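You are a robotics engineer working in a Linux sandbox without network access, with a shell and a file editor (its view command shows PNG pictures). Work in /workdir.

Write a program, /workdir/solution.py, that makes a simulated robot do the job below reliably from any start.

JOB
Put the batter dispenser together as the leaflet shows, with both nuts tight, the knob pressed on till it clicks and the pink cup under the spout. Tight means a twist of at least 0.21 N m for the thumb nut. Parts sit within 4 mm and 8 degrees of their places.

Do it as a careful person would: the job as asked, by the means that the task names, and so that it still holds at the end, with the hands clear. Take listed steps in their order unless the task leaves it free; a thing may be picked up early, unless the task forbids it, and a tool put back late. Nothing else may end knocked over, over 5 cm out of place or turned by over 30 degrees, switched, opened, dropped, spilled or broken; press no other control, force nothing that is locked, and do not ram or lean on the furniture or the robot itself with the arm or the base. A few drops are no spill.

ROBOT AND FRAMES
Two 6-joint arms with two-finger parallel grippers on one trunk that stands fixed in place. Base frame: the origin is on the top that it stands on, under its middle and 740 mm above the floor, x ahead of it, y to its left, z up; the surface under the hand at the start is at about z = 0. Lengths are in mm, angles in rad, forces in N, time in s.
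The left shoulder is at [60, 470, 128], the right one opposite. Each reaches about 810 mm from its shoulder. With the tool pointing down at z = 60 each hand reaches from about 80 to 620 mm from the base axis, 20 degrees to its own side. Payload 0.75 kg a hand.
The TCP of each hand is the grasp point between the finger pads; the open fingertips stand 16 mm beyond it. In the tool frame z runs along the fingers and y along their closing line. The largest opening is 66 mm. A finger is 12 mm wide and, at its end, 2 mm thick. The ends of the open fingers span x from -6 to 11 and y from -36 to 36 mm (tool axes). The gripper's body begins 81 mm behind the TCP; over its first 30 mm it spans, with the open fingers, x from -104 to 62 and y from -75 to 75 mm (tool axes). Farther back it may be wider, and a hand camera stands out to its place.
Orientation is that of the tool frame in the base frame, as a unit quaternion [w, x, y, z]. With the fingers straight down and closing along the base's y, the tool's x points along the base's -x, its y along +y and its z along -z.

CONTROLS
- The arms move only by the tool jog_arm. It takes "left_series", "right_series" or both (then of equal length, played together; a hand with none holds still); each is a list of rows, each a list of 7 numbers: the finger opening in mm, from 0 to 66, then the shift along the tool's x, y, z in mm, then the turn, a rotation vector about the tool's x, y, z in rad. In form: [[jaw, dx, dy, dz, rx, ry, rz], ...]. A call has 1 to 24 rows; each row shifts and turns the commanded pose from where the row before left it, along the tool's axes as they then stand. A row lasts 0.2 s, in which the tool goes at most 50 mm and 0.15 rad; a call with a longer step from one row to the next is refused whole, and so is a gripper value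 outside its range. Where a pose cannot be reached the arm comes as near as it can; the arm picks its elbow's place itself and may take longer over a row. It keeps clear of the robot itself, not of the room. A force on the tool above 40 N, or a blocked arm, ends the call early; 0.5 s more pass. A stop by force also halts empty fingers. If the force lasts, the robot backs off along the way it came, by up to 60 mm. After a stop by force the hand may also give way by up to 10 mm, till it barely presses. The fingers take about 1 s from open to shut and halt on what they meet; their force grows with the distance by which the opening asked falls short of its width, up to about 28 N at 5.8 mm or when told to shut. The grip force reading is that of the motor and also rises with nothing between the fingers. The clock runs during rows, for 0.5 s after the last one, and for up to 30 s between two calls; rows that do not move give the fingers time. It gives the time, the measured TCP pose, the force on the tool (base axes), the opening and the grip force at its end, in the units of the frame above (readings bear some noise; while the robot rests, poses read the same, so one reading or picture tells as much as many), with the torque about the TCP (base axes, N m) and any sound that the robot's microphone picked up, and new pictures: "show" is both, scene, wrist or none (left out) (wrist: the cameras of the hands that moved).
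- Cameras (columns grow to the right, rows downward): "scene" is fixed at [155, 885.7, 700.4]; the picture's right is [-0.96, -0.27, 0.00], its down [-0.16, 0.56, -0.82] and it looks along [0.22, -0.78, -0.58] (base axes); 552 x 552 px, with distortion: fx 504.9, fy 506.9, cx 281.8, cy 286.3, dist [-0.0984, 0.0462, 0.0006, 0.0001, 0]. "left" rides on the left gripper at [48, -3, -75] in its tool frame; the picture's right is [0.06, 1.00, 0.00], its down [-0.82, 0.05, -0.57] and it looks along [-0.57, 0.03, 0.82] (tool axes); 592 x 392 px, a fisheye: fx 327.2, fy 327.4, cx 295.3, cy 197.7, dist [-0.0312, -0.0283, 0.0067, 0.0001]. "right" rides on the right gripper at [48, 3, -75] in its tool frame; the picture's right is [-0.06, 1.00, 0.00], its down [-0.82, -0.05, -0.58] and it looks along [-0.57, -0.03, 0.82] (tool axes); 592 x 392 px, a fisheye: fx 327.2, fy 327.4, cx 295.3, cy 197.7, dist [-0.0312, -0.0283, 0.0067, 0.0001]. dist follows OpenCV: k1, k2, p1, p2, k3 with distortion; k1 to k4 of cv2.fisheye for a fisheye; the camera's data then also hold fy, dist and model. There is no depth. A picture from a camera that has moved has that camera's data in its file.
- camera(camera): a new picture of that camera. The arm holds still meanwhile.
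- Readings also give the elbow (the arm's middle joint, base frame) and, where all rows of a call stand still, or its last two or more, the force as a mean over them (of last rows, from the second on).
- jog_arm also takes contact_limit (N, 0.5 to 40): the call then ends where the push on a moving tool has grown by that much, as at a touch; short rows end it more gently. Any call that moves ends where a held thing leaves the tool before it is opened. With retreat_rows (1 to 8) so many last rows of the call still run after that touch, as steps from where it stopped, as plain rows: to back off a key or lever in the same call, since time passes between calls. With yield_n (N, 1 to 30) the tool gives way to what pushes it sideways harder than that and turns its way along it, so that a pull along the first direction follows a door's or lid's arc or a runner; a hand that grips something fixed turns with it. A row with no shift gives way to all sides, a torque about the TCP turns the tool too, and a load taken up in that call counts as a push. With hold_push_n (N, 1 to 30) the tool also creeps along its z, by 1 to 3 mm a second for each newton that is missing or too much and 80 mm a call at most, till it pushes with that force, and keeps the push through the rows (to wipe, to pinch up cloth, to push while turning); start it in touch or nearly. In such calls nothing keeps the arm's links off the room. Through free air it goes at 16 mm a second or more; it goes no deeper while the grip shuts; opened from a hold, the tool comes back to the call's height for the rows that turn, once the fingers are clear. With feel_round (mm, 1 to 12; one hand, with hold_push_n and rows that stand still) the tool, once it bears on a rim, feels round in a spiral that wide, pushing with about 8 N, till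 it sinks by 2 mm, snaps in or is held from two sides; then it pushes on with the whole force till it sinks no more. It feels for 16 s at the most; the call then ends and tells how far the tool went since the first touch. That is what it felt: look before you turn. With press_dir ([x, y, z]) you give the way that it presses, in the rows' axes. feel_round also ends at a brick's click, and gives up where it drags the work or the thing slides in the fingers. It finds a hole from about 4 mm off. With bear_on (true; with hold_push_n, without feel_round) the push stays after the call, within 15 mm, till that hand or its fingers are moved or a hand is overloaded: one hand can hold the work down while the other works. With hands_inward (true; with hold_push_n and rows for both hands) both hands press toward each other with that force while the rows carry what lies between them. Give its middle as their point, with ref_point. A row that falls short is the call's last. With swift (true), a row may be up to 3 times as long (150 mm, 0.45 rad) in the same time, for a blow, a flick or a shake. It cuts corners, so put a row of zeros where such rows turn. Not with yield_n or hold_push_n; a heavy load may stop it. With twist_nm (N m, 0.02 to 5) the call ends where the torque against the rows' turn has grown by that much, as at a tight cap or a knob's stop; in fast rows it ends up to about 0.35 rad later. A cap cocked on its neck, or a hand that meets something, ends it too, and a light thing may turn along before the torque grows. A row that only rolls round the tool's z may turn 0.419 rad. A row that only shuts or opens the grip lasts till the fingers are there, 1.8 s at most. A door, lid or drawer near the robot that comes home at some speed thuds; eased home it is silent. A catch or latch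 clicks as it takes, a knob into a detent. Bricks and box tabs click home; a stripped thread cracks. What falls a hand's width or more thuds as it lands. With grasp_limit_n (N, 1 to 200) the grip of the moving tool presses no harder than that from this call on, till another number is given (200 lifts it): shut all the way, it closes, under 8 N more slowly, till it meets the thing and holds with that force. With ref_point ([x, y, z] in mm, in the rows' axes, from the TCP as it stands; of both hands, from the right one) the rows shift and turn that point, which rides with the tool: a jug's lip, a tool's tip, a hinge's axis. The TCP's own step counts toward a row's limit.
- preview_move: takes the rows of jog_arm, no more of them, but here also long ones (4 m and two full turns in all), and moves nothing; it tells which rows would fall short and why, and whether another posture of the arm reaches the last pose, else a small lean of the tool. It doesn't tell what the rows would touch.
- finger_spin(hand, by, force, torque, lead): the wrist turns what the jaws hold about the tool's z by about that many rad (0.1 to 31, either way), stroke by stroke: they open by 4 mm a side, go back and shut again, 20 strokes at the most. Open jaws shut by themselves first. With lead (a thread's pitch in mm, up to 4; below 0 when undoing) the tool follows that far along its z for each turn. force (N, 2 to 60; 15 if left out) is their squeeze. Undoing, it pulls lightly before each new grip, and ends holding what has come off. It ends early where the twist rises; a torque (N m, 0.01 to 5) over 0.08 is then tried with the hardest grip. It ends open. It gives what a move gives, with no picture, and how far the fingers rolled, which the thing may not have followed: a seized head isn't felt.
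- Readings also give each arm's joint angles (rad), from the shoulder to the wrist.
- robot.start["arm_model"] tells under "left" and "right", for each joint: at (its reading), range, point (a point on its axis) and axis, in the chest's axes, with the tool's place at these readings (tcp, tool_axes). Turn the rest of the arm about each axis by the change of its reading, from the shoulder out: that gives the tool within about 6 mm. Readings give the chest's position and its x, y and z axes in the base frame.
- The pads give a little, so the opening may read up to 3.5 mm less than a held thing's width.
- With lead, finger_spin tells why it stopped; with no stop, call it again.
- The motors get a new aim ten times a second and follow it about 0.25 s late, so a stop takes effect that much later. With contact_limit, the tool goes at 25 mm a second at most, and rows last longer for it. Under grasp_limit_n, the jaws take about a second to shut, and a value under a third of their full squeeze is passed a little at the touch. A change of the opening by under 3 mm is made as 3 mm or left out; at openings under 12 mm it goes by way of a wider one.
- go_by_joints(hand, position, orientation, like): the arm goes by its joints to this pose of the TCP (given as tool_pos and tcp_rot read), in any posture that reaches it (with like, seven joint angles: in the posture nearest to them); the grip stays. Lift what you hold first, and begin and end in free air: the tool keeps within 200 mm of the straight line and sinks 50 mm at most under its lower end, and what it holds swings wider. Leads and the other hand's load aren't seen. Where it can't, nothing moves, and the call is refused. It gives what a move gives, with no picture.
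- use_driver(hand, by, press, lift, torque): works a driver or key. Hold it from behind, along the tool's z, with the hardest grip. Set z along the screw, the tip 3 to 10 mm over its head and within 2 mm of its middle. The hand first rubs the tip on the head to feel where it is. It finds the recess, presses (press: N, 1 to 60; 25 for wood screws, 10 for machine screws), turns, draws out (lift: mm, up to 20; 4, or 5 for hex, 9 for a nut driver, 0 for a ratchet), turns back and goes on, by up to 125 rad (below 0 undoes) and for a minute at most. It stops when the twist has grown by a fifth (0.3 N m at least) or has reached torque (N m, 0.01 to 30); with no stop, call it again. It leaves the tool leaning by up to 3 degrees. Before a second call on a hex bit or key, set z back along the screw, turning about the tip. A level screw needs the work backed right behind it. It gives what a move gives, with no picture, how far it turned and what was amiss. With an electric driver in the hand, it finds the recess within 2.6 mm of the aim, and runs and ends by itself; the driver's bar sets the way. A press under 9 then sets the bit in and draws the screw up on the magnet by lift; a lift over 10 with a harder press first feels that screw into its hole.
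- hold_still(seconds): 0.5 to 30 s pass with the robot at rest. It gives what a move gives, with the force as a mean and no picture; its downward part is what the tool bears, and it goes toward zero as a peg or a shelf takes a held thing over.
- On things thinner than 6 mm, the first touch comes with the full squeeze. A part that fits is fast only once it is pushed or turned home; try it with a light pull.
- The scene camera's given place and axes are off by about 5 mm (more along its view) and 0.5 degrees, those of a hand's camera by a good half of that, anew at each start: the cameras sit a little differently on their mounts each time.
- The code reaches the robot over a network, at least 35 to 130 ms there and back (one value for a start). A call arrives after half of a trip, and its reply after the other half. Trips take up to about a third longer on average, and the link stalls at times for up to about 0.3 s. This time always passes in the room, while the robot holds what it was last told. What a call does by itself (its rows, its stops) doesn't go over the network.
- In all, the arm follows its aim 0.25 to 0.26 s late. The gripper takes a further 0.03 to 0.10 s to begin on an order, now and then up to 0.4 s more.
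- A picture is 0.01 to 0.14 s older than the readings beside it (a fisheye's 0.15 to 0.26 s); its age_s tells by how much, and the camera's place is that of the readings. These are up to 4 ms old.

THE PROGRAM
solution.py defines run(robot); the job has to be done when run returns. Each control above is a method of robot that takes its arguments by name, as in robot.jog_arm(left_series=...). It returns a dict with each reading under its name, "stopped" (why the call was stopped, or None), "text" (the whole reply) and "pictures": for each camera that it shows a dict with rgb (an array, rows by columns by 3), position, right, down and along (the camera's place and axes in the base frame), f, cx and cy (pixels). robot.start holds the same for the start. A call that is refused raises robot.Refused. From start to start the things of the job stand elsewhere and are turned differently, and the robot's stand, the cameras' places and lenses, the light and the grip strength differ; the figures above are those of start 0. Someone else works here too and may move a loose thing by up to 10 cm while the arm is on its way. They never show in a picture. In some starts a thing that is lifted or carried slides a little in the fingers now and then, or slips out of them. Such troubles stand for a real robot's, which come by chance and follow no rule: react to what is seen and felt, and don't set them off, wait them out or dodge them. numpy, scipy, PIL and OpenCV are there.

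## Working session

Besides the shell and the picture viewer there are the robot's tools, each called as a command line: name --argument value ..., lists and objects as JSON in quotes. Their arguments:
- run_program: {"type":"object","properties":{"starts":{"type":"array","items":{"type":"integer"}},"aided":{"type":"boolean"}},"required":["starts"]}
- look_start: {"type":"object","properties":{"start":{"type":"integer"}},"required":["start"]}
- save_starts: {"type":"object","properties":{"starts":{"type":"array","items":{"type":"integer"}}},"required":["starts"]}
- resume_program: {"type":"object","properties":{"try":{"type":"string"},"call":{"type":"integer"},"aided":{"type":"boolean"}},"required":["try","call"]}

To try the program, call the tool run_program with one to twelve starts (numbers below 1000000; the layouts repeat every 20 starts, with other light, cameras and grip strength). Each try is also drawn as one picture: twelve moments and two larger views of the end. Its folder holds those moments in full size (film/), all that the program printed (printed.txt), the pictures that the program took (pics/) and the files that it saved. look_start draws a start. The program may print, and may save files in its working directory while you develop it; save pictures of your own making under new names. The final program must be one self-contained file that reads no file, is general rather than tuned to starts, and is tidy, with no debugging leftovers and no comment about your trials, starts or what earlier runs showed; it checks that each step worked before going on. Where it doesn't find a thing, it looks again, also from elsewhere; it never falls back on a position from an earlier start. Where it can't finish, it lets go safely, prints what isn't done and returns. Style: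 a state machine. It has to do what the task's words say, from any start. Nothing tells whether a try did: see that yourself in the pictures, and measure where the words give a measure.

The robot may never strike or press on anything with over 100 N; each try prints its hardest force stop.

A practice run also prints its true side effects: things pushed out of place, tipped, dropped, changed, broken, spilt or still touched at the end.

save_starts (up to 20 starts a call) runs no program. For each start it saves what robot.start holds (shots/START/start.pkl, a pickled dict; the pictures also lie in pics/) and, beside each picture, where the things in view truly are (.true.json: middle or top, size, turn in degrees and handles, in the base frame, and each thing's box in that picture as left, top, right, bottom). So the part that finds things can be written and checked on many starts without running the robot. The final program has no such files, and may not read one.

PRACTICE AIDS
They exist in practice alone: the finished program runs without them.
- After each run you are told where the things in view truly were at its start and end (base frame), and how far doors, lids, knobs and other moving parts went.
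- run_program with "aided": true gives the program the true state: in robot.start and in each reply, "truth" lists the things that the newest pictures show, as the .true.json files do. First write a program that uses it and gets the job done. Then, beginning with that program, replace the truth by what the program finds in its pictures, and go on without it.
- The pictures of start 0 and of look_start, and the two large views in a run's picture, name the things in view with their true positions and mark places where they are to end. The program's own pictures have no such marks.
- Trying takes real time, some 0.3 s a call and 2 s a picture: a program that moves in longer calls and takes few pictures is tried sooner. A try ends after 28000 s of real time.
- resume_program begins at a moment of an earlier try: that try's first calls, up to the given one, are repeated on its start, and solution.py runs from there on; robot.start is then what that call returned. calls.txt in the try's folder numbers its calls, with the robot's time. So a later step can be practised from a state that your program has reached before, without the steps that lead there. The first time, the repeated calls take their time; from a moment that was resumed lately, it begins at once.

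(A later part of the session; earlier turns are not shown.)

```bash
cd /workdir; cat src/90_job.py
```

```text
# -------------------------------------------------------------------------------- the job

# A part meets its guide with its foot at mouth, and ends with it at seat on its base. It has to be
# lined up to within play; once it is less than caught above its seat, the guide keeps it on its way.
Step = collections.namedtuple("Step", "label name guide mouth base seat play caught")
STEPS = (
    Step("the cup in the ring", "cup", "stand", (0, 0, 34), "stand", (0, 0, 26), 0.7, 4),
    Step("the yoke on the posts", "yoke", "stand", (0, 0, STUD_TOP), "stand", (0, 0, POST_TOP), 0.5, 18),
    Step("the first nut tight", "nut", "stand", (POST_SPAN, 0, STUD_TOP), "stand", (POST_SPAN, 0, 168), 0.6, 10),
    Step("the second nut tight", "nut", "stand", (-POST_SPAN, 0, STUD_TOP), "stand", (-POST_SPAN, 0, 168), 0.6, 10),
    Step("the funnel in the yoke", "funnel", "yoke", (0, 0, 12), "yoke", (0, 0, YOKE_THICKNESS - FLANGE), 4, 22),
    Step("the rod in the funnel", "rod", "funnel", (0, 0, FUNNEL_TOP), "funnel", (0, 0, 0.5), 2.5, 20),
    Step("the spring over the rod", "spring", "rod", (0, 0, ROD_TOP), "rod", (0, 0, COLLAR_TOP), 0.8, 70),
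    Step("the lid on the funnel", "lid", "rod", (0, 0, ROD_TOP), "funnel", (0, 0, FUNNEL_TOP - LID_SKIRT), 0.6, 12),
    Step("the knob pressed on", "knob", "rod", (0, 0, ROD_TOP), "rod", (0, 0, ROD_TOP - 10), 0.6, 6),
)
RELEASE_HEIGHT, FUNNEL_SHOULDER = dict(nut=7.0, spring=22.0), 17.0
# At what height, or else at what push, the lowering of a part ends. The yoke would turn in the pads under a firm push.
LOWERING = dict(nut=(-2.5, 12), knob=(-2.5, 12), yoke=(9, 4))
THREAD_PITCH, LIGHT_GRIP, TIGHT, TWIST_AIM = 1.25, 8, 0.21, 0.31
SEARCH_ORDER = ("stand", "leaflet", "lid", "yoke", "funnel", "cup", "knob", "rod", "nut", "nut", "spring")
WORKPLACE, PATIENCE = np.array([300.0, 0, 0]), 10


class Job(Worker):
    """The state machine: each state is a method that returns the next state."""

    def __init__(self, robot):
        super().__init__(robot)
        self.stock = [Part(name) for name in SEARCH_ORDER]
        self.named = {part.name: part for part in self.stock}
        self.stand, self.mounted = self.named["stand"], {}
        self.step = self.part = self.plan = self.rest = self.origin = self.passage = None
        self.counts, self.eyes, self.stand_ready = collections.Counter(), [], False
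        self.idle_twists, self.clicks_before = {hand: [0.05] for hand in self.rig.hands}, 0

    def advance(self, state):
        try:
            return state()
        except Trouble as trouble:
            print("Trouble in %s: %s" % (state.__name__, trouble))
            log("TROUBLE", trouble)
            if state == self.give_up:
                return self.report
            return self.recover if self.count("troubles") <= PATIENCE else self.give_up

    def count(self, what):
        """Counts one more of something within the present step."""
        self.counts[what, len(self.mounted)] += 1
        return self.counts[what, len(self.mounted)]

    def mouth(self):
        guide, seat = self.named[self.step.guide].frame, self.seat()
        return pose(place(guide, self.step.mouth), swing(seat[:3, 2], guide[:3, 2]) @ seat[:3, :3])

    def seat(self, step=None):
        step = step or self.step
        return self.named[step.base].frame @ pose(step.seat)

    def built(self):
        return [self.stand] + list(self.mounted.values())

    def mates(self):
        names = (self.step.guide, self.step.base) + ("yoke",) * (self.step.name in ("nut", "rod")) + ("lid",) * (self.step.name == "knob")
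        return [self.named[name] for name in dict.fromkeys(names)]

    def seating(self, step, part):
        """How far a part lies beside and above its seat, and how far it leans."""
        off = inverse(self.seat(step)) @ part.pose_at(self.rig.postures())
        askew = abs(np.arcsin(off[1, 0])) * POST_SPAN if part.name == "yoke" else 0
        return norm(off[:2, 3]) + askew, off[2, 3], lean(off)

    def seated(self, step, part):
        beside, above, tilt = self.seating(step, part)
        return beside < 3.5 and abs(above) < 3 and tilt < 7 * DEG

    def caught(self):
        beside, above, tilt = self.seating(self.step, self.part)
        return beside < max(4.5, 2 * self.step.play) and -4 < above < self.step.caught and tilt < 10 * DEG

    def put_on_seat(self, step, part, height=0.0):
        self.world.attach(part, self.named[step.base], pose(step.seat + height * Z), spread(0.4, 0.25, 0.002, 0.003))

    def shake_assembly(self, slide):
        """Allows for a slide of the stand, and for the play of the parts on it."""
        self.world.loosen_together(self.built(), spread(slide, 0, 0, slide / 150))
        for part in self.mounted.values():
            self.world.loosen_together([part], spread(0.1, 0.03, 0.005 * (part.name == "rod")))

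    # ---- finding things

    def survey(self):
        """Looks over the table for all that is unknown or no longer in its place."""
        views = self.look_round(self.count("surveys") - 1)
        if not self.finder.find_board(views):
            raise Trouble("the board is not in sight")
        if self.stand.frame is not None:
            self.shake_assembly(3)
        if self.stand.frame is None or not self.follow(views, self.built() + [self.board], spread(0, 0, 0), spread(6, 0, 0, 0.05)):
            self.find_assembly(views)
        for part in self.stock:
            if part not in self.built() and (part.frame is None or self.world.support(views, part)[0] < SEEN):
                self.finder.find(views, part)
        for part in self.stock:
            if part.frame is None and part.grip:
                self.seek(views, part)
        return self.next_step

    def find_assembly(self, views):
        """Finds the stand anew, and the mounted parts with it."""
        for part in self.built():
            self.world.lose(part)
        if not self.finder.find(views, self.stand):
            raise Trouble("the stand is not in sight")
        self.level(self.stand)
        self.stand_ready = self.stand_ready and bool(self.mounted)
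        for _ in range(2):
            for step, part in self.mounted.items():
                self.put_on_seat(step, part)
            self.world.fit(views, self.built())
            if STEPS[2] not in self.mounted or self.world.support(views, self.mounted[STEPS[2]])[0] > 0.35:
                break
            self.world.put(self.stand, self.stand.frame @ self.stand.spins()[1], spread(1, 0.2, 0.001, 0.005))

    def next_step(self):
        self.step = next((step for step in STEPS if step not in self.mounted), None)
        if self.step is None:
            return self.review
        if not self.stand_ready:
            return self.ready_stand
        if self.counts["approaches", len(self.mounted)] and self.part.frame is None:
            return self.search_guide
        loose = [part for part in self.stock if part.name == self.step.name and part not in self.mounted.values()]
        part = min([part for part in loose if part.frame is not None], default=None,
                   key=lambda part: norm(part.centre() - self.mouth()[:3, 3]))
        self.part = part or loose[0]
        if part is None or not self.inspect(part):
            raise Trouble("the %s is not in sight" % self.step.name)
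        return self.assess

    def search_guide(self):
        """Looks for a part that has gone missing on its way: it may have stayed on its guide."""
        self.put_on_seat(self.step, self.part, 3)
        views = self.close_looks(self.part)
        self.shake_assembly(2)
        self.world.fit(views, self.mates(), searches=(5,))
        guesses = [(0, shifted(self.seat(), height * Z)) for height in range(0, 21, 4)]
        if not self.finder.choose(views, self.part, guesses, (4,)):
            raise Trouble("the %s is not in sight" % self.step.name)
        return self.assess

    def assess(self):
        if self.step.name == "nut" and self.caught():
            return self.return_to_nut
        if self.seated(self.step, self.part) and (self.step.name != "knob" or self.rig.clicks > self.clicks_before):
            return self.step_done
        return self.choose_grasp

    # ---- the stand

    def ready_stand(self):
        """Sees to it that the stand is level and within reach of both hands."""
        if not self.inspect(self.stand):
            raise Trouble("the stand is not where it was")
        log("stand", describe(self.stand.frame), "reach %.0f" % out_of_reach(self.rig, self.stand.frame))
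        fine = out_of_reach(self.rig, self.stand.frame) < 5 and lean(self.stand.frame) < 2 * DEG
        passage = None if fine or self.count("stand plans") > 9 else stand_passage(self.planner, self.stand)
        if passage is None:
            self.stand_ready = True
            return self.next_step
        self.passage, holds, in_way = passage
        log("site", describe(self.passage[-1]), len(self.passage), [part.name for part in in_way])
        if in_way:
            self.part = in_way[0]
            return self.clear_site
        self.park(*self.rig.hands)
        self.carry(self.stand, self.passage, holds)
        return self.survey

    def clear_site(self):
        part, planner = self.part, self.planner
        if not self.inspect(part):
            raise Trouble("the %s is not where it was" % part.name)
        keep_off = list(place_each(self.passage, self.stand.skin[::3]))
        found = planner.relay(part, planner.picks(part, part.frame, ANY_PITCH), part.centre(), np.any, keep_off)
        if found is None:
            raise Trouble("there is no way to move the %s" % part.name)
        self.plan, self.rest = found
        return self.pick

    # ---- fetching a part

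    def direct_plan(self, at):
        release = shifted(self.seat(), RELEASE_HEIGHT.get(self.step.name, 0) * Z)
        return self.planner.transfer(self.part, self.planner.picks(self.part, at), self.mouth(), release)

    def stand_up_plan(self, at):
        if self.part.name not in SMALL:
            return None
        return self.planner.relay(self.part, self.planner.picks(self.part, at, ANY_PITCH), WORKPLACE, self.direct_plan)

    def lay_down_plan(self, at):
        if self.part.name not in LYING or lean(at) < 50 * DEG:
            return None
        picks = self.planner.picks(self.part, at, ANY_PITCH)
        return self.planner.lay_down(self.part, picks, WORKPLACE, self.stand_up_plan if self.part.name == "nut" else self.direct_plan)

    def choose_grasp(self):
        """Plans to mount the part, or else to set it down where it can be taken better."""
        part = self.part
        self.plan, self.rest = self.direct_plan(part.frame), None
        if self.plan is None and self.count("relays") < 6:
            self.plan, self.rest = self.stand_up_plan(part.frame) or self.lay_down_plan(part.frame) or (None, None)
        if self.plan is None:
            raise Trouble("there is no way to take the %s" % part.name)
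        log("plan", self.plan.hand.name, "%.2f" % self.plan.cost, "pitch %.0f" % (angle_between(self.plan.hold[:3, 2], -Z) / DEG), None if self.rest is None else self.rest[:3, 3])
        return self.pick

    def pick(self):
        part, hand = self.part, self.plan.hand
        part.grip, self.origin = self.plan.grip, part.frame
        self.grasp(part, hand, self.plan.hold)
        if part.name == "knob" and self.stand_ready and self.caught():
            self.eyes = [hand]
            return self.press
        self.rise(hand, LIFT)
        self.follow_load(part, [hand])
        return self.approach if self.rest is None else self.put_by

    def put_by(self):
        self.stand_on_board(self.part, self.rest @ self.plan.spin)
        return self.next_step

    # ---- putting it in its place

    def watch_load(self, slide=0.7):
        self.shake_assembly(slide)
        views = self.follow_load(self.part, self.eyes, self.mates())
        if max(self.world.support([view], mate)[0] for mate in self.mates() for view in views) < SEEN:
            raise Trouble("the stand is not where it was")

    def hover(self, frame, tolerance):
        part = self.part
        miss = self.rig.settle(part.holder, frame @ self.plan.spin @ inverse(part.frame), part.frame[:3, 3], tolerance, 0.02 * tolerance, 10)
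        log("   lined up miss %.2f" % miss, describe(inverse(frame @ self.plan.spin) @ part.holder.now() @ part.frame))

    def approach(self):
        """Brings the part right over its guide, under the eyes of both hands; each new try aims a little aside."""
        part, hand, tries = self.part, self.plan.hand, self.count("approaches") - 1
        self.reach(hand, shifted(self.mouth() @ self.plan.spin, HOVER * Z) @ inverse(part.frame))
        eye = self.watch([self.rig.other(hand)], self.mouth()[:3, 3] + 8 * Z, [part] + self.mates(),
                         [place(hand.now(), hand.mount[:3, 3])], radius=max(part.reach, 25))
        self.eyes, aside = [hand] + [eye] * bool(eye), turn(Z * 2.4 * tries) @ X * 1.2 * (tries > 1)
        for height in (7.0, 2.0) if self.step.play < 2 else (5.0,):
            self.watch_load()
            self.hover(shifted(self.mouth(), height * Z + aside), self.step.play * (1 + (height > 6)))
        return self.insert

    def insert(self):
        step, part, hand = self.step, self.part, self.plan.hand
        mouth, end = self.mouth(), shifted(self.seat(), RELEASE_HEIGHT.get(step.name, 0) * Z)
        mouth[:2, 3] = place(hand.now(), part.frame[:3, 3])[:2]
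        guided = 0 if step.name == "spring" else step.caught - RELEASE_HEIGHT.get(step.name, 0)
        if step.name == "funnel":
            mouth = shifted(end, (FUNNEL_SHOULDER + 2) * Z)
            self.rig.glide(hand, shifted(mouth, 6 * Z) @ self.plan.spin @ inverse(part.frame), 10)
            self.watch_load()
            self.hover(shifted(self.seat(), (FUNNEL_SHOULDER + 3) * Z), 0.5)
        self.lower(part, mouth @ self.plan.spin, end @ self.plan.spin, guided, *LOWERING.get(step.name, (1,)))
        if step.name in ("nut", "lid", "knob") and self.seating(step, part)[1] > self.mouth()[2, 3] - self.seat()[2, 3] - 3:
            self.rig.push(hand, 5, 6, feel_round=3)
            if step.name == "lid":
                self.lower(part, self.mouth() @ self.plan.spin, end @ self.plan.spin, guided, 1)
        self.watch_load(2)
        log("   seating", np.array(self.seating(step, part)) / [1, 1, DEG])
        if not self.caught():
            raise Trouble("the %s does not go on" % part.name)
        return {"nut": self.start_nut, "knob": self.press}.get(step.name, self.release)

    def release(self):
        self.let_go(self.plan.hand, release_gape(self.part.grip))
        return self.check

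    def seen_on_seat(self, views, step, part, others):
        self.put_on_seat(step, part)
        self.world.loosen_together([part], spread(0, 0, 0.02 * (part.name == "rod")))
        seen = self.follow(views, [part] + others, spread(0.5, 0.3, 0.003, 0.003), spread(4, 5, 0.1, 0.05))
        log("check", part.name, round(seen, 2), np.array(self.seating(step, part)) / [1, 1, DEG])
        return seen and self.seated(step, part)

    def check(self):
        """Makes sure that the part has ended on its seat."""
        step, part, views = self.step, self.part, self.look(self.eyes)
        self.shake_assembly(1.5)
        truth_line(self, part.name, "stand")
        if not self.seen_on_seat(views, step, part, self.mates()):
            raise Trouble("the %s is not seen on its seat" % part.name)
        return self.step_done

    def step_done(self):
        self.mounted[self.step], self.clicks_before = self.part, self.rig.clicks
        if self.part.name != "rod":
            self.put_on_seat(self.step, self.part)
        return self.next_step

    # ---- the nuts

    def start_nut(self):
        """Frees the room for the first stroke, which is made with the nut held fast and bearing on its stud."""
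        hand = self.plan.hand
        self.park(self.rig.other(hand))
        self.eyes, at = [hand], hand.now() @ self.part.frame
        self.lower(self.part, shifted(at, 10 * Z), at, 10, -6)
        self.put_on_seat(self.step, self.part, RELEASE_HEIGHT["nut"])
        return self.stroke

    def return_to_nut(self):
        """Takes up a nut that is on its stud already."""
        picks = self.planner.picks(self.part, self.part.frame)
        if not picks:
            raise Trouble("there is no way to take the nut")
        self.plan, hand = picks[0], picks[0].hand
        self.park(self.rig.other(hand))
        self.close_in(self.part, hand, self.plan.hold)
        self.eyes = [hand]
        return self.regrip

    def roll_room(self, hand, sense):
        """How far the hand can roll round the nut in this sense."""
        space, step = self.planner.space(hand, release_gape(self.part.grip), [self.part]), -np.eye(6)[5] * hand.side * sense
        least = min(space.gap(hand.joints) - 0.5, 0)
        return next(angle for angle in np.arange(0, 7, 0.1) for joints in [hand.joints + (angle + 0.1) * step]
                    if joints[5] * step[5] > 2.85 or space.gap(joints) < (least if angle < 0.5 else 0))

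    def nut_height(self):
        return max(self.seating(self.step, self.part)[1], 0)

    def twist(self, hand):
        """The twist on the nut: the reading, less what the wrist needs to turn freely."""
        return hand.twist - max(np.median(self.idle_twists[hand]), 0.03)

    def stroke(self):
        """Runs the nut down with a grip so light that it slips when the nut bears."""
        hand, height = self.plan.hand, self.nut_height()
        if self.count("strokes") % 20 == 0:
            raise Trouble("the nut does not run down")
        room = self.roll_room(hand, 1)
        while room > 0.05:
            angle = min(room, max((height - 1) / THREAD_PITCH * 2 * np.pi, 1.0))
            self.rig.roll(hand, angle)
            room, height = room - angle, height - THREAD_PITCH * angle / (2 * np.pi)
            self.put_on_seat(self.step, self.part, max(height, 0))
            log("   stroke %.1f twist %.2f height %.1f" % (angle, hand.twist, height), hand.force)
            if height > 1.5:
                self.idle_twists[hand].append(hand.twist)
            elif self.twist(hand) > 0.08 or height < -0.6:
                return self.tighten
        return self.regrip

    def nut_hold(self):
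        """The tool's pose round the nut on its stud, at the roll that it has now."""
        axis, now = self.seat(), self.plan.hand.now()
        return pose(place(axis, (self.nut_height() + 22) * Z), swing(now[:3, 2], -axis[:3, 2]) @ now[:3, :3])

    def regrip(self):
        """Opens, rolls back and centres the fingers on the nut again."""
        part, hand, rig = self.part, self.plan.hand, self.rig
        rig.set_jaws([hand], release_gape(part.grip))
        if hand.now()[2, 3] < self.nut_hold()[2, 3] - 3:
            rig.settle(hand, shifted(self.nut_hold(), 2 * Z), 10 * Z, 2, 0.06, 4)
        room, views = self.roll_room(hand, -1), []
        for _ in range(2):
            rig.roll(hand, -room / 2)
            views.append(rig.picture(hand))
        height = self.nut_height()
        self.shake_assembly(2)
        self.world.loosen(hand, 8 * hand.UNREST)
        self.put_on_seat(self.step, part, height)
        if not self.follow(views, self.mates() + [part], spread(0, 0, 0)) or self.world.support(views, part)[0] < 0.35:
            raise Trouble("the nut is not seen on its stud")
        log("   nut", describe(inverse(self.seat()) @ part.frame), "hand", describe(inverse(self.nut_hold()) @ hand.now()), "stand", self.stand.frame[:3, 3])
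        rig.settle(hand, self.nut_hold(), 10 * Z, 0.6)
        rig.relax(hand)
        rig.set_jaws([hand], 0, LIGHT_GRIP)
        if not self.grips(hand, part):
            raise Trouble("the fingers missed the nut")
        return self.stroke

    def tighten(self):
        """Turns on with the full grip, in small steps, till the twist stays high."""
        hand, twists = self.plan.hand, [0.1]
        self.rig.set_jaws([hand], 0)
        room = self.roll_room(hand, 1)
        while room > 0.15 and len(twists) < 40:
            angle = 0.04 if twists[-1] > 0.08 else 0.15
            self.rig.roll(hand, angle)
            room -= angle
            twists.append(self.twist(hand))
            if np.mean(twists[-3:]) > TWIST_AIM or np.mean(twists[-15:]) > 1.2 * TIGHT:
                log("   twists", np.round(100 * np.array(twists)))
                return self.release
        log("   twists", np.round(100 * np.array(twists)))
        return self.regrip

    # ---- the knob

    def press(self):
        for force in (18, 24, 30, 30):
            if self.rig.clicks == self.clicks_before:
                self.rig.push(self.plan.hand, force, 24)
                log("   press", force, self.rig.clicks, np.array(self.seating(self.step, self.part)))
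        if self.rig.clicks == self.clicks_before:
            raise Trouble("the knob does not click")
        return self.release

    # ---- trouble, and the end

    def recover(self):
        """Frees the hands, or gets a part that is still held ready for another try."""
        for hand in self.rig.hands:
            part = self.load(hand)
            if part and not self.grips(hand, part):
                self.world.lose(part)
            elif part and not (self.stand_ready and part.name in ("nut", "knob") and self.caught()):
                self.rise(hand, 25)
                if self.refind_load(part) and self.rest is None and self.count("retries") % 4:
                    return self.approach
                return self.put_down
            if hand.jaw < WIDEST or self.planner.space(hand, WIDEST).gap(hand.joints) < 15:
                self.let_go(hand, min(max(hand.opening + 16, hand.jaw), WIDEST))
        return self.survey

    def put_down(self):
        """Puts a held part back where it came from, or else on a free place."""
        part, planner = self.part, self.planner
        held = [Plan(0, part.holder, part.grip, inverse(part.frame))]
        plan, rest = planner.putting_by(part, held, self.origin), self.origin
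        if plan is None:
            plan, rest = planner.relay(part, held, place(part.holder.now(), 0 * Z), np.any) or (self.plan._replace(spin=np.eye(4)), rest)
        self.stand_on_board(part, rest @ plan.spin)
        return self.survey

    def review(self):
        """Looks whether the parts that lie loose in the dispenser are still in place."""
        if self.count("reviews") < 3:
            for step in (STEPS[0], STEPS[7]):
                part = self.mounted[step]
                views = self.close_looks(part)
                self.shake_assembly(1.5)
                if views and not self.seen_on_seat(views, step, part, [self.named[step.base]]):
                    del self.mounted[step]
                    return self.next_step
        return self.finish

    def give_up(self):
        for hand in self.rig.hands:
            if self.load(hand) and self.grips(hand, self.load(hand)):
                self.put_down()
            elif hand.jaw == 0:
                self.let_go(hand, WIDEST)
        return self.finish

    def finish(self):
        self.park(*self.rig.hands)
        return self.report

    def report(self):
        missing = [step.label for step in STEPS if step not in self.mounted]
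        print("Not done: " + ", ".join(missing) if missing else "The dispenser is put together.")


def run(robot):
    job = Job(robot)
    state = job.survey
    while state:
        state = job.advance(state)
```

```bash
cd /workdir; cat src/30_parts.py src/20_shapes.py
```

```text
# ---------------------------------------------------------------------------- parts
# A part's frame has its origin in the middle of its foot and z along its axis.

BOARD_HALF, BOARD_TOP = np.array([160.0, 400.0]), 12.0
PLATE_HALF, PLATE_TOP, POST_SPAN, POST_TOP, STUD_TOP = np.array([115.0, 65.0]), 25.0, 95.0, 160.0, 181.0
YOKE_THICKNESS, FLANGE, FUNNEL_TOP, COLLAR_TOP, ROD_TOP, LID_SKIRT = 8.0, 95.5, 135.0, 102.0, 186.0, 7.5

LEAFLET_LEAN = 28.7 * DEG

COLOURS = dict(leaflet="pale", stand="pale", yoke="blue", lid="blue", funnel="steel", rod="red", knob="red", cup="pink",
               nut="black", spring="glint")

# The pads take a part at a point that lies depth beyond the TCP, with their tips above low, or by up to rise higher.
# They squeeze with force. To mount the part, they have to lean from its axis by one of the pitches (degrees).
Grip = collections.namedtuple("Grip", "point width depth low rise pitches force")
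GRIPS = {
    "stand": [Grip((POST_SPAN, 0, 148), 16, 0, 100, 0, (25, 35, 45, 55, 65, 75), 200)],
    "cup": [Grip((0, 0, 26), 48, 3, 11, 4, (0, 15, 30, 45, 55), 8)],
    "yoke": [Grip((0, 52.8, 4), 14.4, 10, -2, 5, (0, 15, 30, 40), 200)],
    "nut": [Grip((0, 0, 11.5), 31, 8, 3.5, 5, (0,), 200)],
    "funnel": [Grip((0, 44.3, 133), 4, -3, 105, 0, (0, 15, 30, 40), 200), Grip((0, 0, 20), 17.8, 8, -50, 6, (), 200)],
    "rod": [Grip((0, 0, 168), 8, 2, 140, 13, (15, 30, 45, 60, 75, 90), 200)],
    "spring": [Grip((0, 0, 18), 14.6, 7, 7, 8, (20, 30, 40, 50, 60, 75, 90), 200), Grip((0, 0, 10), 14.6, 9, 0, 6, (50, 60, 75, 90), 200)],
    "lid": [Grip((0, 0, 22), 26, 8, 14.5, 0, (15, 25, 35, 45), 200)],
    "knob": [Grip((0, 0, 17), 30, 6, 7, 8, (0, 15, 25, 35, 45, 55), 200)],
}


def tube(bore, radius, height, at):
    return Lathe([(bore, 0), (radius, 0), (radius, height), (bore, height), (bore, 0)], at)


def board_solids():
    holders = [tube(6.7, 16.6, 26.6, (100, -185, BOARD_TOP)), tube(9.3, 20, 27.8, (60, -300, BOARD_TOP)), tube(0, 3.7, 8, (-20, -185, BOARD_TOP))]
    strips = [Slab((4, 30, 6), (x, 286, BOARD_TOP + 6)) for x in (-77, 47)]
    return [Slab(np.r_[BOARD_HALF, BOARD_TOP / 2], BOARD_TOP / 2 * Z, 1)] + holders + strips


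def leaflet_solids():
    prop = Hull([(x, y, z) for x, z in ((2, 2), (2, 294), (165, 90)) for y in (-208, 208)])
    return [Slab((0.5, 210, 148), (0.5, 0, 148)), prop]


def stand_solids():
    post = [(0, PLATE_TOP), (7.9, PLATE_TOP), (7.9, POST_TOP), (3.85, POST_TOP), (3.85, 179.5), (3, STUD_TOP), (0, STUD_TOP)]
    return [Slab((115, 65, 7.5), 17.5 * Z, 2), tube(21.6, 24.7, 7.5, PLATE_TOP * Z),
            Lathe(post, POST_SPAN * X, soft=(4,)), Lathe(post, -POST_SPAN * X, soft=(4,))]


def cup_solids():
    return [Lathe([(0, 0), (18.4, 0), (23.9, 28.7), (25.25, 29.5), (25, 30.5), (22.7, 30), (17.6, 1.4), (0, 1.4)], soft=(2, 3, 4))]


def yoke_solids():
    return [Lozenge(60, 16, POST_SPAN, 45.6, 4.45, YOKE_THICKNESS)]


def nut_solids():
    return [Lathe([(4.1, 0), (7.9, 0), (7.9, 6.2), (15.5, 6.2), (15.5, 17), (4, 17), (4.1, 0)])]


def funnel_solids():
    return [Lathe([(6, 0), (8.9, 0), (8.9, 31), (45, 79.2), (45, FLANGE), (51, FLANGE), (51, 97.6), (45, 97.6), (45, 133.3), (46.25, 134.6),
                   (44.75, FUNNEL_TOP), (43.8, 134.7), (44, 79), (6, 31), (6, 0)], soft=(2, 3, 8, 9, 10, 12, 13))]


def rod_solids():
    return [Lathe([(0, 0), (3.9, 0), (3.9, 28.9), (8.55, 34.3), (8.55, 44.7), (3.9, 48.7), (3.9, 98.9), (8.85, 98.9),
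                   (8.85, COLLAR_TOP), (3.9, COLLAR_TOP), (3.9, 183.8), (2.7, ROD_TOP), (0, ROD_TOP)], soft=(3, 4))]


def spring_solids():
    return [Lathe([(0, 0), (7.3, 0), (7.3, 28), (0, 28)], opaque=False)]


def lid_solids():
    return [Lathe([(4.85, 0), (40.6, 0), (43, LID_SKIRT), (47, LID_SKIRT), (47, 11.5), (12.9, 11.5), (12.9, 29.6), (4.85, 29.6), (4.85, 0)])]


def knob_solids():
    return [Lathe([(0, 16), (4.3, 16), (4.3, 0), (8.9, 0), (8.9, 12), (15, 12), (15, 21.9), (12, 25), (0, 25), (0, 16)], soft=(1,))]


SOLIDS = dict(board=board_solids, leaflet=leaflet_solids, stand=stand_solids, cup=cup_solids, yoke=yoke_solids, nut=nut_solids,
              funnel=funnel_solids, rod=rod_solids, spring=spring_solids, lid=lid_solids, knob=knob_solids)


# -------------------------------------------------------------- the robot's own shape

FINGERTIP, WIDEST, LINK_RADII = 16.0, 66.0, (50.0, 42.0)
HAND_BODY = [Hull.box((-27, 27), (-77, 77), (-112, -76)), Hull.box((25, 63), (-16, 16), (-100, -68)),
             Hull.box((-116, -25), (-28, 28), (-162, -95)), Hull.box((-37, 37), (-36, 36), (-235, -112))]
FINGER = [(-3, 0, FINGERTIP), (8, 0, FINGERTIP), (-3, 2.5, FINGERTIP), (8, 2.5, FINGERTIP),
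          (-28, 4, -43), (24, 4, -43), (-28, 26, -43), (24, 26, -43), (-28, 4, -80), (28, 4, -80), (-28, 27, -80), (28, 27, -80)]


@functools.lru_cache(None)
def finger_hulls(opening):
    return [Hull([(x, side * (opening / 2 + y), z) for x, y, z in FINGER]) for side in (-1, 1)]


def segment_gap(points, a, b):
    share = np.clip((points - a) @ (b - a) / ((b - a) @ (b - a)), 0, 1)
    return norm(points - a - share[:, None] * (b - a))


def arm_hides(frames, opening, points, eye):
    """Which of the points an arm with these link frames hides from the eye."""
    hidden = np.zeros(len(points), bool)
    for hull in finger_hulls(round(opening)) + HAND_BODY:
        hidden |= hull.hides(local(frames[6], points), local(frames[6], eye), 1.5)
    way, far = unit(points - eye), norm(points - eye)
    for a, b, radius in zip(frames[1:3], frames[2:4], LINK_RADII):
        knots = line(a[:3, 3], b[:3, 3], 30)[0] - eye
        along = way @ knots.T
        hidden |= ((norm(knots) ** 2 - along ** 2 < radius ** 2) & (along > 0) & (along < far[:, None])).any(1)
    return hidden


def arm_skin(frames, opening):
    """Points on an arm with these link frames."""
    points = [place(frames[6], hull.skin(12)) for hull in finger_hulls(round(opening)) + HAND_BODY]
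    for a, b, radius in zip(frames[1:3], frames[2:4], LINK_RADII):
        way = b[:3, 3] - a[:3, 3]
        sleeve = Lathe([(0, -radius), (radius, -20), (radius, norm(way) + 20), (0, norm(way) + radius)])
        points.append(place(pose(a[:3, 3], swing(Z, way)), sleeve.skin(25)))
    return np.vstack(points)


# --------------------------------------------------------------------------- shapes
# A solid gives its outline as seen from an eye (points and tangents), tells which
# points it hides from that eye, and gives points on its skin for collision checks.

def arc(centre, radius, step, start=0.0, end=2 * np.pi):
    count = max(int(radius * (end - start) / step), int(1 + 1.5 * (end - start)))
    angle = start + (np.arange(count) + 0.5) * (end - start) / count
    out = np.c_[np.cos(angle), np.sin(angle), 0 * angle]
    return np.array(centre) + radius * out, np.c_[-out[:, 1], out[:, 0], 0 * angle], out


def line(a, b, step):
    a, b = np.array(a, float), np.array(b, float)
    count = int(norm(b - a) / step + 0.7)
    share = (np.arange(count) + 0.5) / max(count, 1)
    return a + share[:, None] * (b - a), np.tile(unit(b - a), (count, 1))


def joined(pieces):
    pieces = [(np.zeros((0, 3)), np.zeros((0, 3)))] + [piece[:2] for piece in pieces]
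    return tuple(np.vstack(column) for column in zip(*pieces))


class Lathe:
    """Solid of revolution; the profile (radius, height) has the material on its left."""

    def __init__(self, profile, at=(0, 0, 0), soft=(), opaque=True):
        self.profile, self.at = np.array(profile, float), np.array(at, float)
        self.soft, self.opaque = soft, opaque
        along = unit(np.diff(self.profile, axis=0))
        self.normals = np.c_[along[:, 1], -along[:, 0]]

    def outline(self, eye, step):
        eye, pieces = eye - self.at, []
        for i, (radius, height) in enumerate(self.profile[:-1]):
            before, after = self.normals[i - 1], self.normals[i]
            if radius > 0:
                points, tangents, out = arc((0, 0, height), radius, step)
                sight = unit(eye - points)
                a, b = [(sight * out).sum(1) * n[0] + sight[:, 2] * n[1] for n in (before, after)]
                convex = before[0] * after[1] > before[1] * after[0]
                crease = (np.minimum(a, b) > 0.05) & (before @ after < 0.8) & (i not in self.soft)
                keep = crease | (convex & (np.minimum(a, b) <= 0.05) & (np.maximum(a, b) > 0))
                pieces.append((points[keep], tangents[keep]))
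            if after[0] > 0.05:
                cosine = (radius - after[1] / after[0] * (eye[2] - height)) / (norm(eye[:2]) + 1e-9)
                for side in (-1, 1) if abs(cosine) < 1 else ():
                    angle = np.arctan2(eye[1], eye[0]) + side * np.arccos(cosine)
                    ends = [(r * np.cos(angle), r * np.sin(angle), h) for r, h in self.profile[i:i + 2]]
                    pieces.append(line(*ends, step))
        points, tangents = joined(pieces)
        return points + self.at, tangents

    def hides(self, points, eye):
        hit = np.zeros(len(points), bool)
        if not self.opaque:
            return hit
        way, far, points = unit(eye - points), norm(eye - points)[:, None], points - self.at
        first, span = self.profile[:-1] - 0.08 * self.normals, np.diff(self.profile, axis=0)
        nr, nz = self.normals.T
        k, m = (first * self.normals).sum(1) - nz * points[:, 2:], -nz * way[:, 2:]
        a = nr ** 2 * (way[:, :2] ** 2).sum(1)[:, None] - m * m + 1e-12
        b = nr ** 2 * (points[:, :2] * way[:, :2]).sum(1)[:, None] - k * m
        c = nr ** 2 * (points[:, :2] ** 2).sum(1)[:, None] - k * k
        for sign in (-1, 1):
            t = (-b + sign * np.sqrt(np.maximum(b * b - a * c, 0))) / a
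            r = np.hypot(points[:, :1] + t * way[:, :1], points[:, 1:2] + t * way[:, 1:2]) - first[:, 0]
            h = points[:, 2:] + t * way[:, 2:] - first[:, 1]
            share = (r * span[:, 0] + h * span[:, 1]) / (span ** 2).sum(1)
            hit |= ((t > 0.4) & (t < far) & (share >= 0) & (share <= 1) & (abs(r * nr + h * nz) < 0.05)).any(1)
        return hit

    def skin(self, step):
        rings = [a + (b - a) * share for a, b in zip(self.profile, self.profile[1:])
                 for share in np.arange(0, 1, 1 / np.ceil(norm(b - a) / step))]
        return np.vstack([arc((0, 0, height), radius, step)[0] for radius, height in rings]) + self.at


class Slab:
    """Box with rounded edges."""

    def __init__(self, half, at, radius=0.1):
        self.half, self.at, self.radius = np.array(half, float), np.array(at, float), radius

    def outline(self, eye, step):
        pieces, core = [], self.half - self.radius
        for i, signs in itertools.product(range(3), ([0, 1, 1], [0, -1, 1], [0, 1, -1], [0, -1, -1])):
            axis, signs = np.eye(3)[i], np.roll(signs, i)
            middle = self.at + core * signs
            sight = (eye - middle) * (1 - axis)
            for side in (-1, 1):
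                out = unit(unit(sight) * self.radius / norm(sight) + side * np.cross(axis, unit(sight)))
                if (out * signs >= 0).all():
                    edge = middle + self.radius * out
                    pieces.append(line(edge - axis * core[i], edge + axis * core[i], 1.5 * step))
        return joined(pieces)

    def hides(self, points, eye):
        way, half = eye - points + 1e-9, self.half - 0.35 * self.radius - 0.1
        a, b = (self.at - half - points) / way, (self.at + half - points) / way
        return np.maximum(np.minimum(a, b).max(1), 0) < np.minimum(np.maximum(a, b).min(1), 1)

    def skin(self, step):
        axes = [np.linspace(-h, h, int(2 * h / step) + 2) for h in self.half]
        grid = np.stack(np.meshgrid(*axes), -1).reshape(-1, 3)
        return grid[(abs(grid) > self.half - 1e-6).any(1)] + self.at


class Lozenge:
    """Flat plate stretched round a big circle and two small ones, each with a hole."""

    def __init__(self, big, small, span, hole, eyelet, thickness):
        self.big, self.small, self.span, self.hole, self.eyelet = big, small, span, hole, eyelet
        self.thickness, self.flank = thickness, np.arccos((big - small) / span)

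    def rims(self, step):
        a, pieces = self.flank, []
        out = np.array([np.cos(a), np.sin(a), 0])
        for side in (-1, 1):
            for mirror in ([side, 1, 1], [side, -1, 1]):
                points, tangents = line(self.big * out * mirror, (self.small * out + self.span * X) * mirror, step)
                pieces.append((points, tangents, np.tile(out * mirror, (len(points), 1))))
            half = np.pi * (side < 0)
            pieces.append(arc((side * self.span, 0, 0), self.small, step, half - a, half + a))
            pieces.append(arc((0, 0, 0), self.big, step, half + a, half + np.pi - a))
        for x, radius in ((0, self.hole), (self.span, self.eyelet), (-self.span, self.eyelet)):
            points, tangents, out = arc((x, 0, 0), radius, step)
            pieces.append((points, tangents, -out))
        return [np.vstack(column) for column in zip(*pieces)]

    def outline(self, eye, step):
        points, tangents, out = self.rims(step)
        wall = ((eye - points) * out).sum(1) > 0
        faces = ((self.thickness, wall | (eye[2] > self.thickness)), (0, wall | (eye[2] < 0)))
        return joined([(points[keep] + height * Z, tangents[keep]) for height, keep in faces])

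    def covers(self, x, y):
        x, y = abs(x), abs(y)
        share = np.clip((x - y / np.tan(self.flank)) / self.span, 0, 1)
        within = np.hypot(x - share * self.span, y) < self.big + (self.small - self.big) * share - 0.2
        return within & (np.hypot(x, y) > self.hole + 0.2) & (np.hypot(x - self.span, y) > self.eyelet + 0.2)

    def hides(self, points, eye):
        way = eye - points + 1e-9
        t = (np.linspace(0.05, self.thickness - 0.05, 3) - points[:, 2:]) / way[:, 2:]
        return (self.covers(points[:, :1] + t * way[:, :1], points[:, 1:2] + t * way[:, 1:2]) & (t > 0) & (t < 1)).any(1)

    def skin(self, step):
        grid = Slab((self.span + self.small, self.big, 0.1), (0, 0, 0)).skin(2 * step)
        flat = np.vstack([self.rims(step)[0], grid[self.covers(grid[:, 0], grid[:, 1]) & (grid[:, 2] > 0)]])
        return np.vstack([flat, flat + self.thickness * Z])


class Hull:
    """Convex solid round some corners; it hides and obstructs, but its outline is not looked for."""

    def __init__(self, corners):
        hull = ConvexHull(np.array(corners, float))
        self.corners = hull.points[hull.vertices]
        self.planes = np.unique(hull.equations.round(4), axis=0)
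        self.middle = (self.corners.min(0) + self.corners.max(0)) / 2
        self.reach = norm(self.corners - self.middle).max()

    @classmethod
    def box(cls, xs, ys, zs):
        return cls(list(itertools.product(xs, ys, zs)))

    def outline(self, eye, step):
        return joined([])

    def gap(self, points):
        return (points @ self.planes[:, :3].T + self.planes[:, 3]).max(-1)

    def hides(self, points, eye, margin=0.0):
        a = points @ self.planes[:, :3].T + self.planes[:, 3] - margin
        b = self.planes[:, :3] @ eye + self.planes[:, 3] - margin
        t = a / (a - b + 1e-9)
        return np.where(a > b, t, 0).max(1).clip(0) < np.where(a > b, 1, t).min(1).clip(None, 1)

    def skin(self, step):
        return np.vstack([self.corners] + [line(a, b, step)[0] for a, b in itertools.combinations(self.corners, 2)])
```

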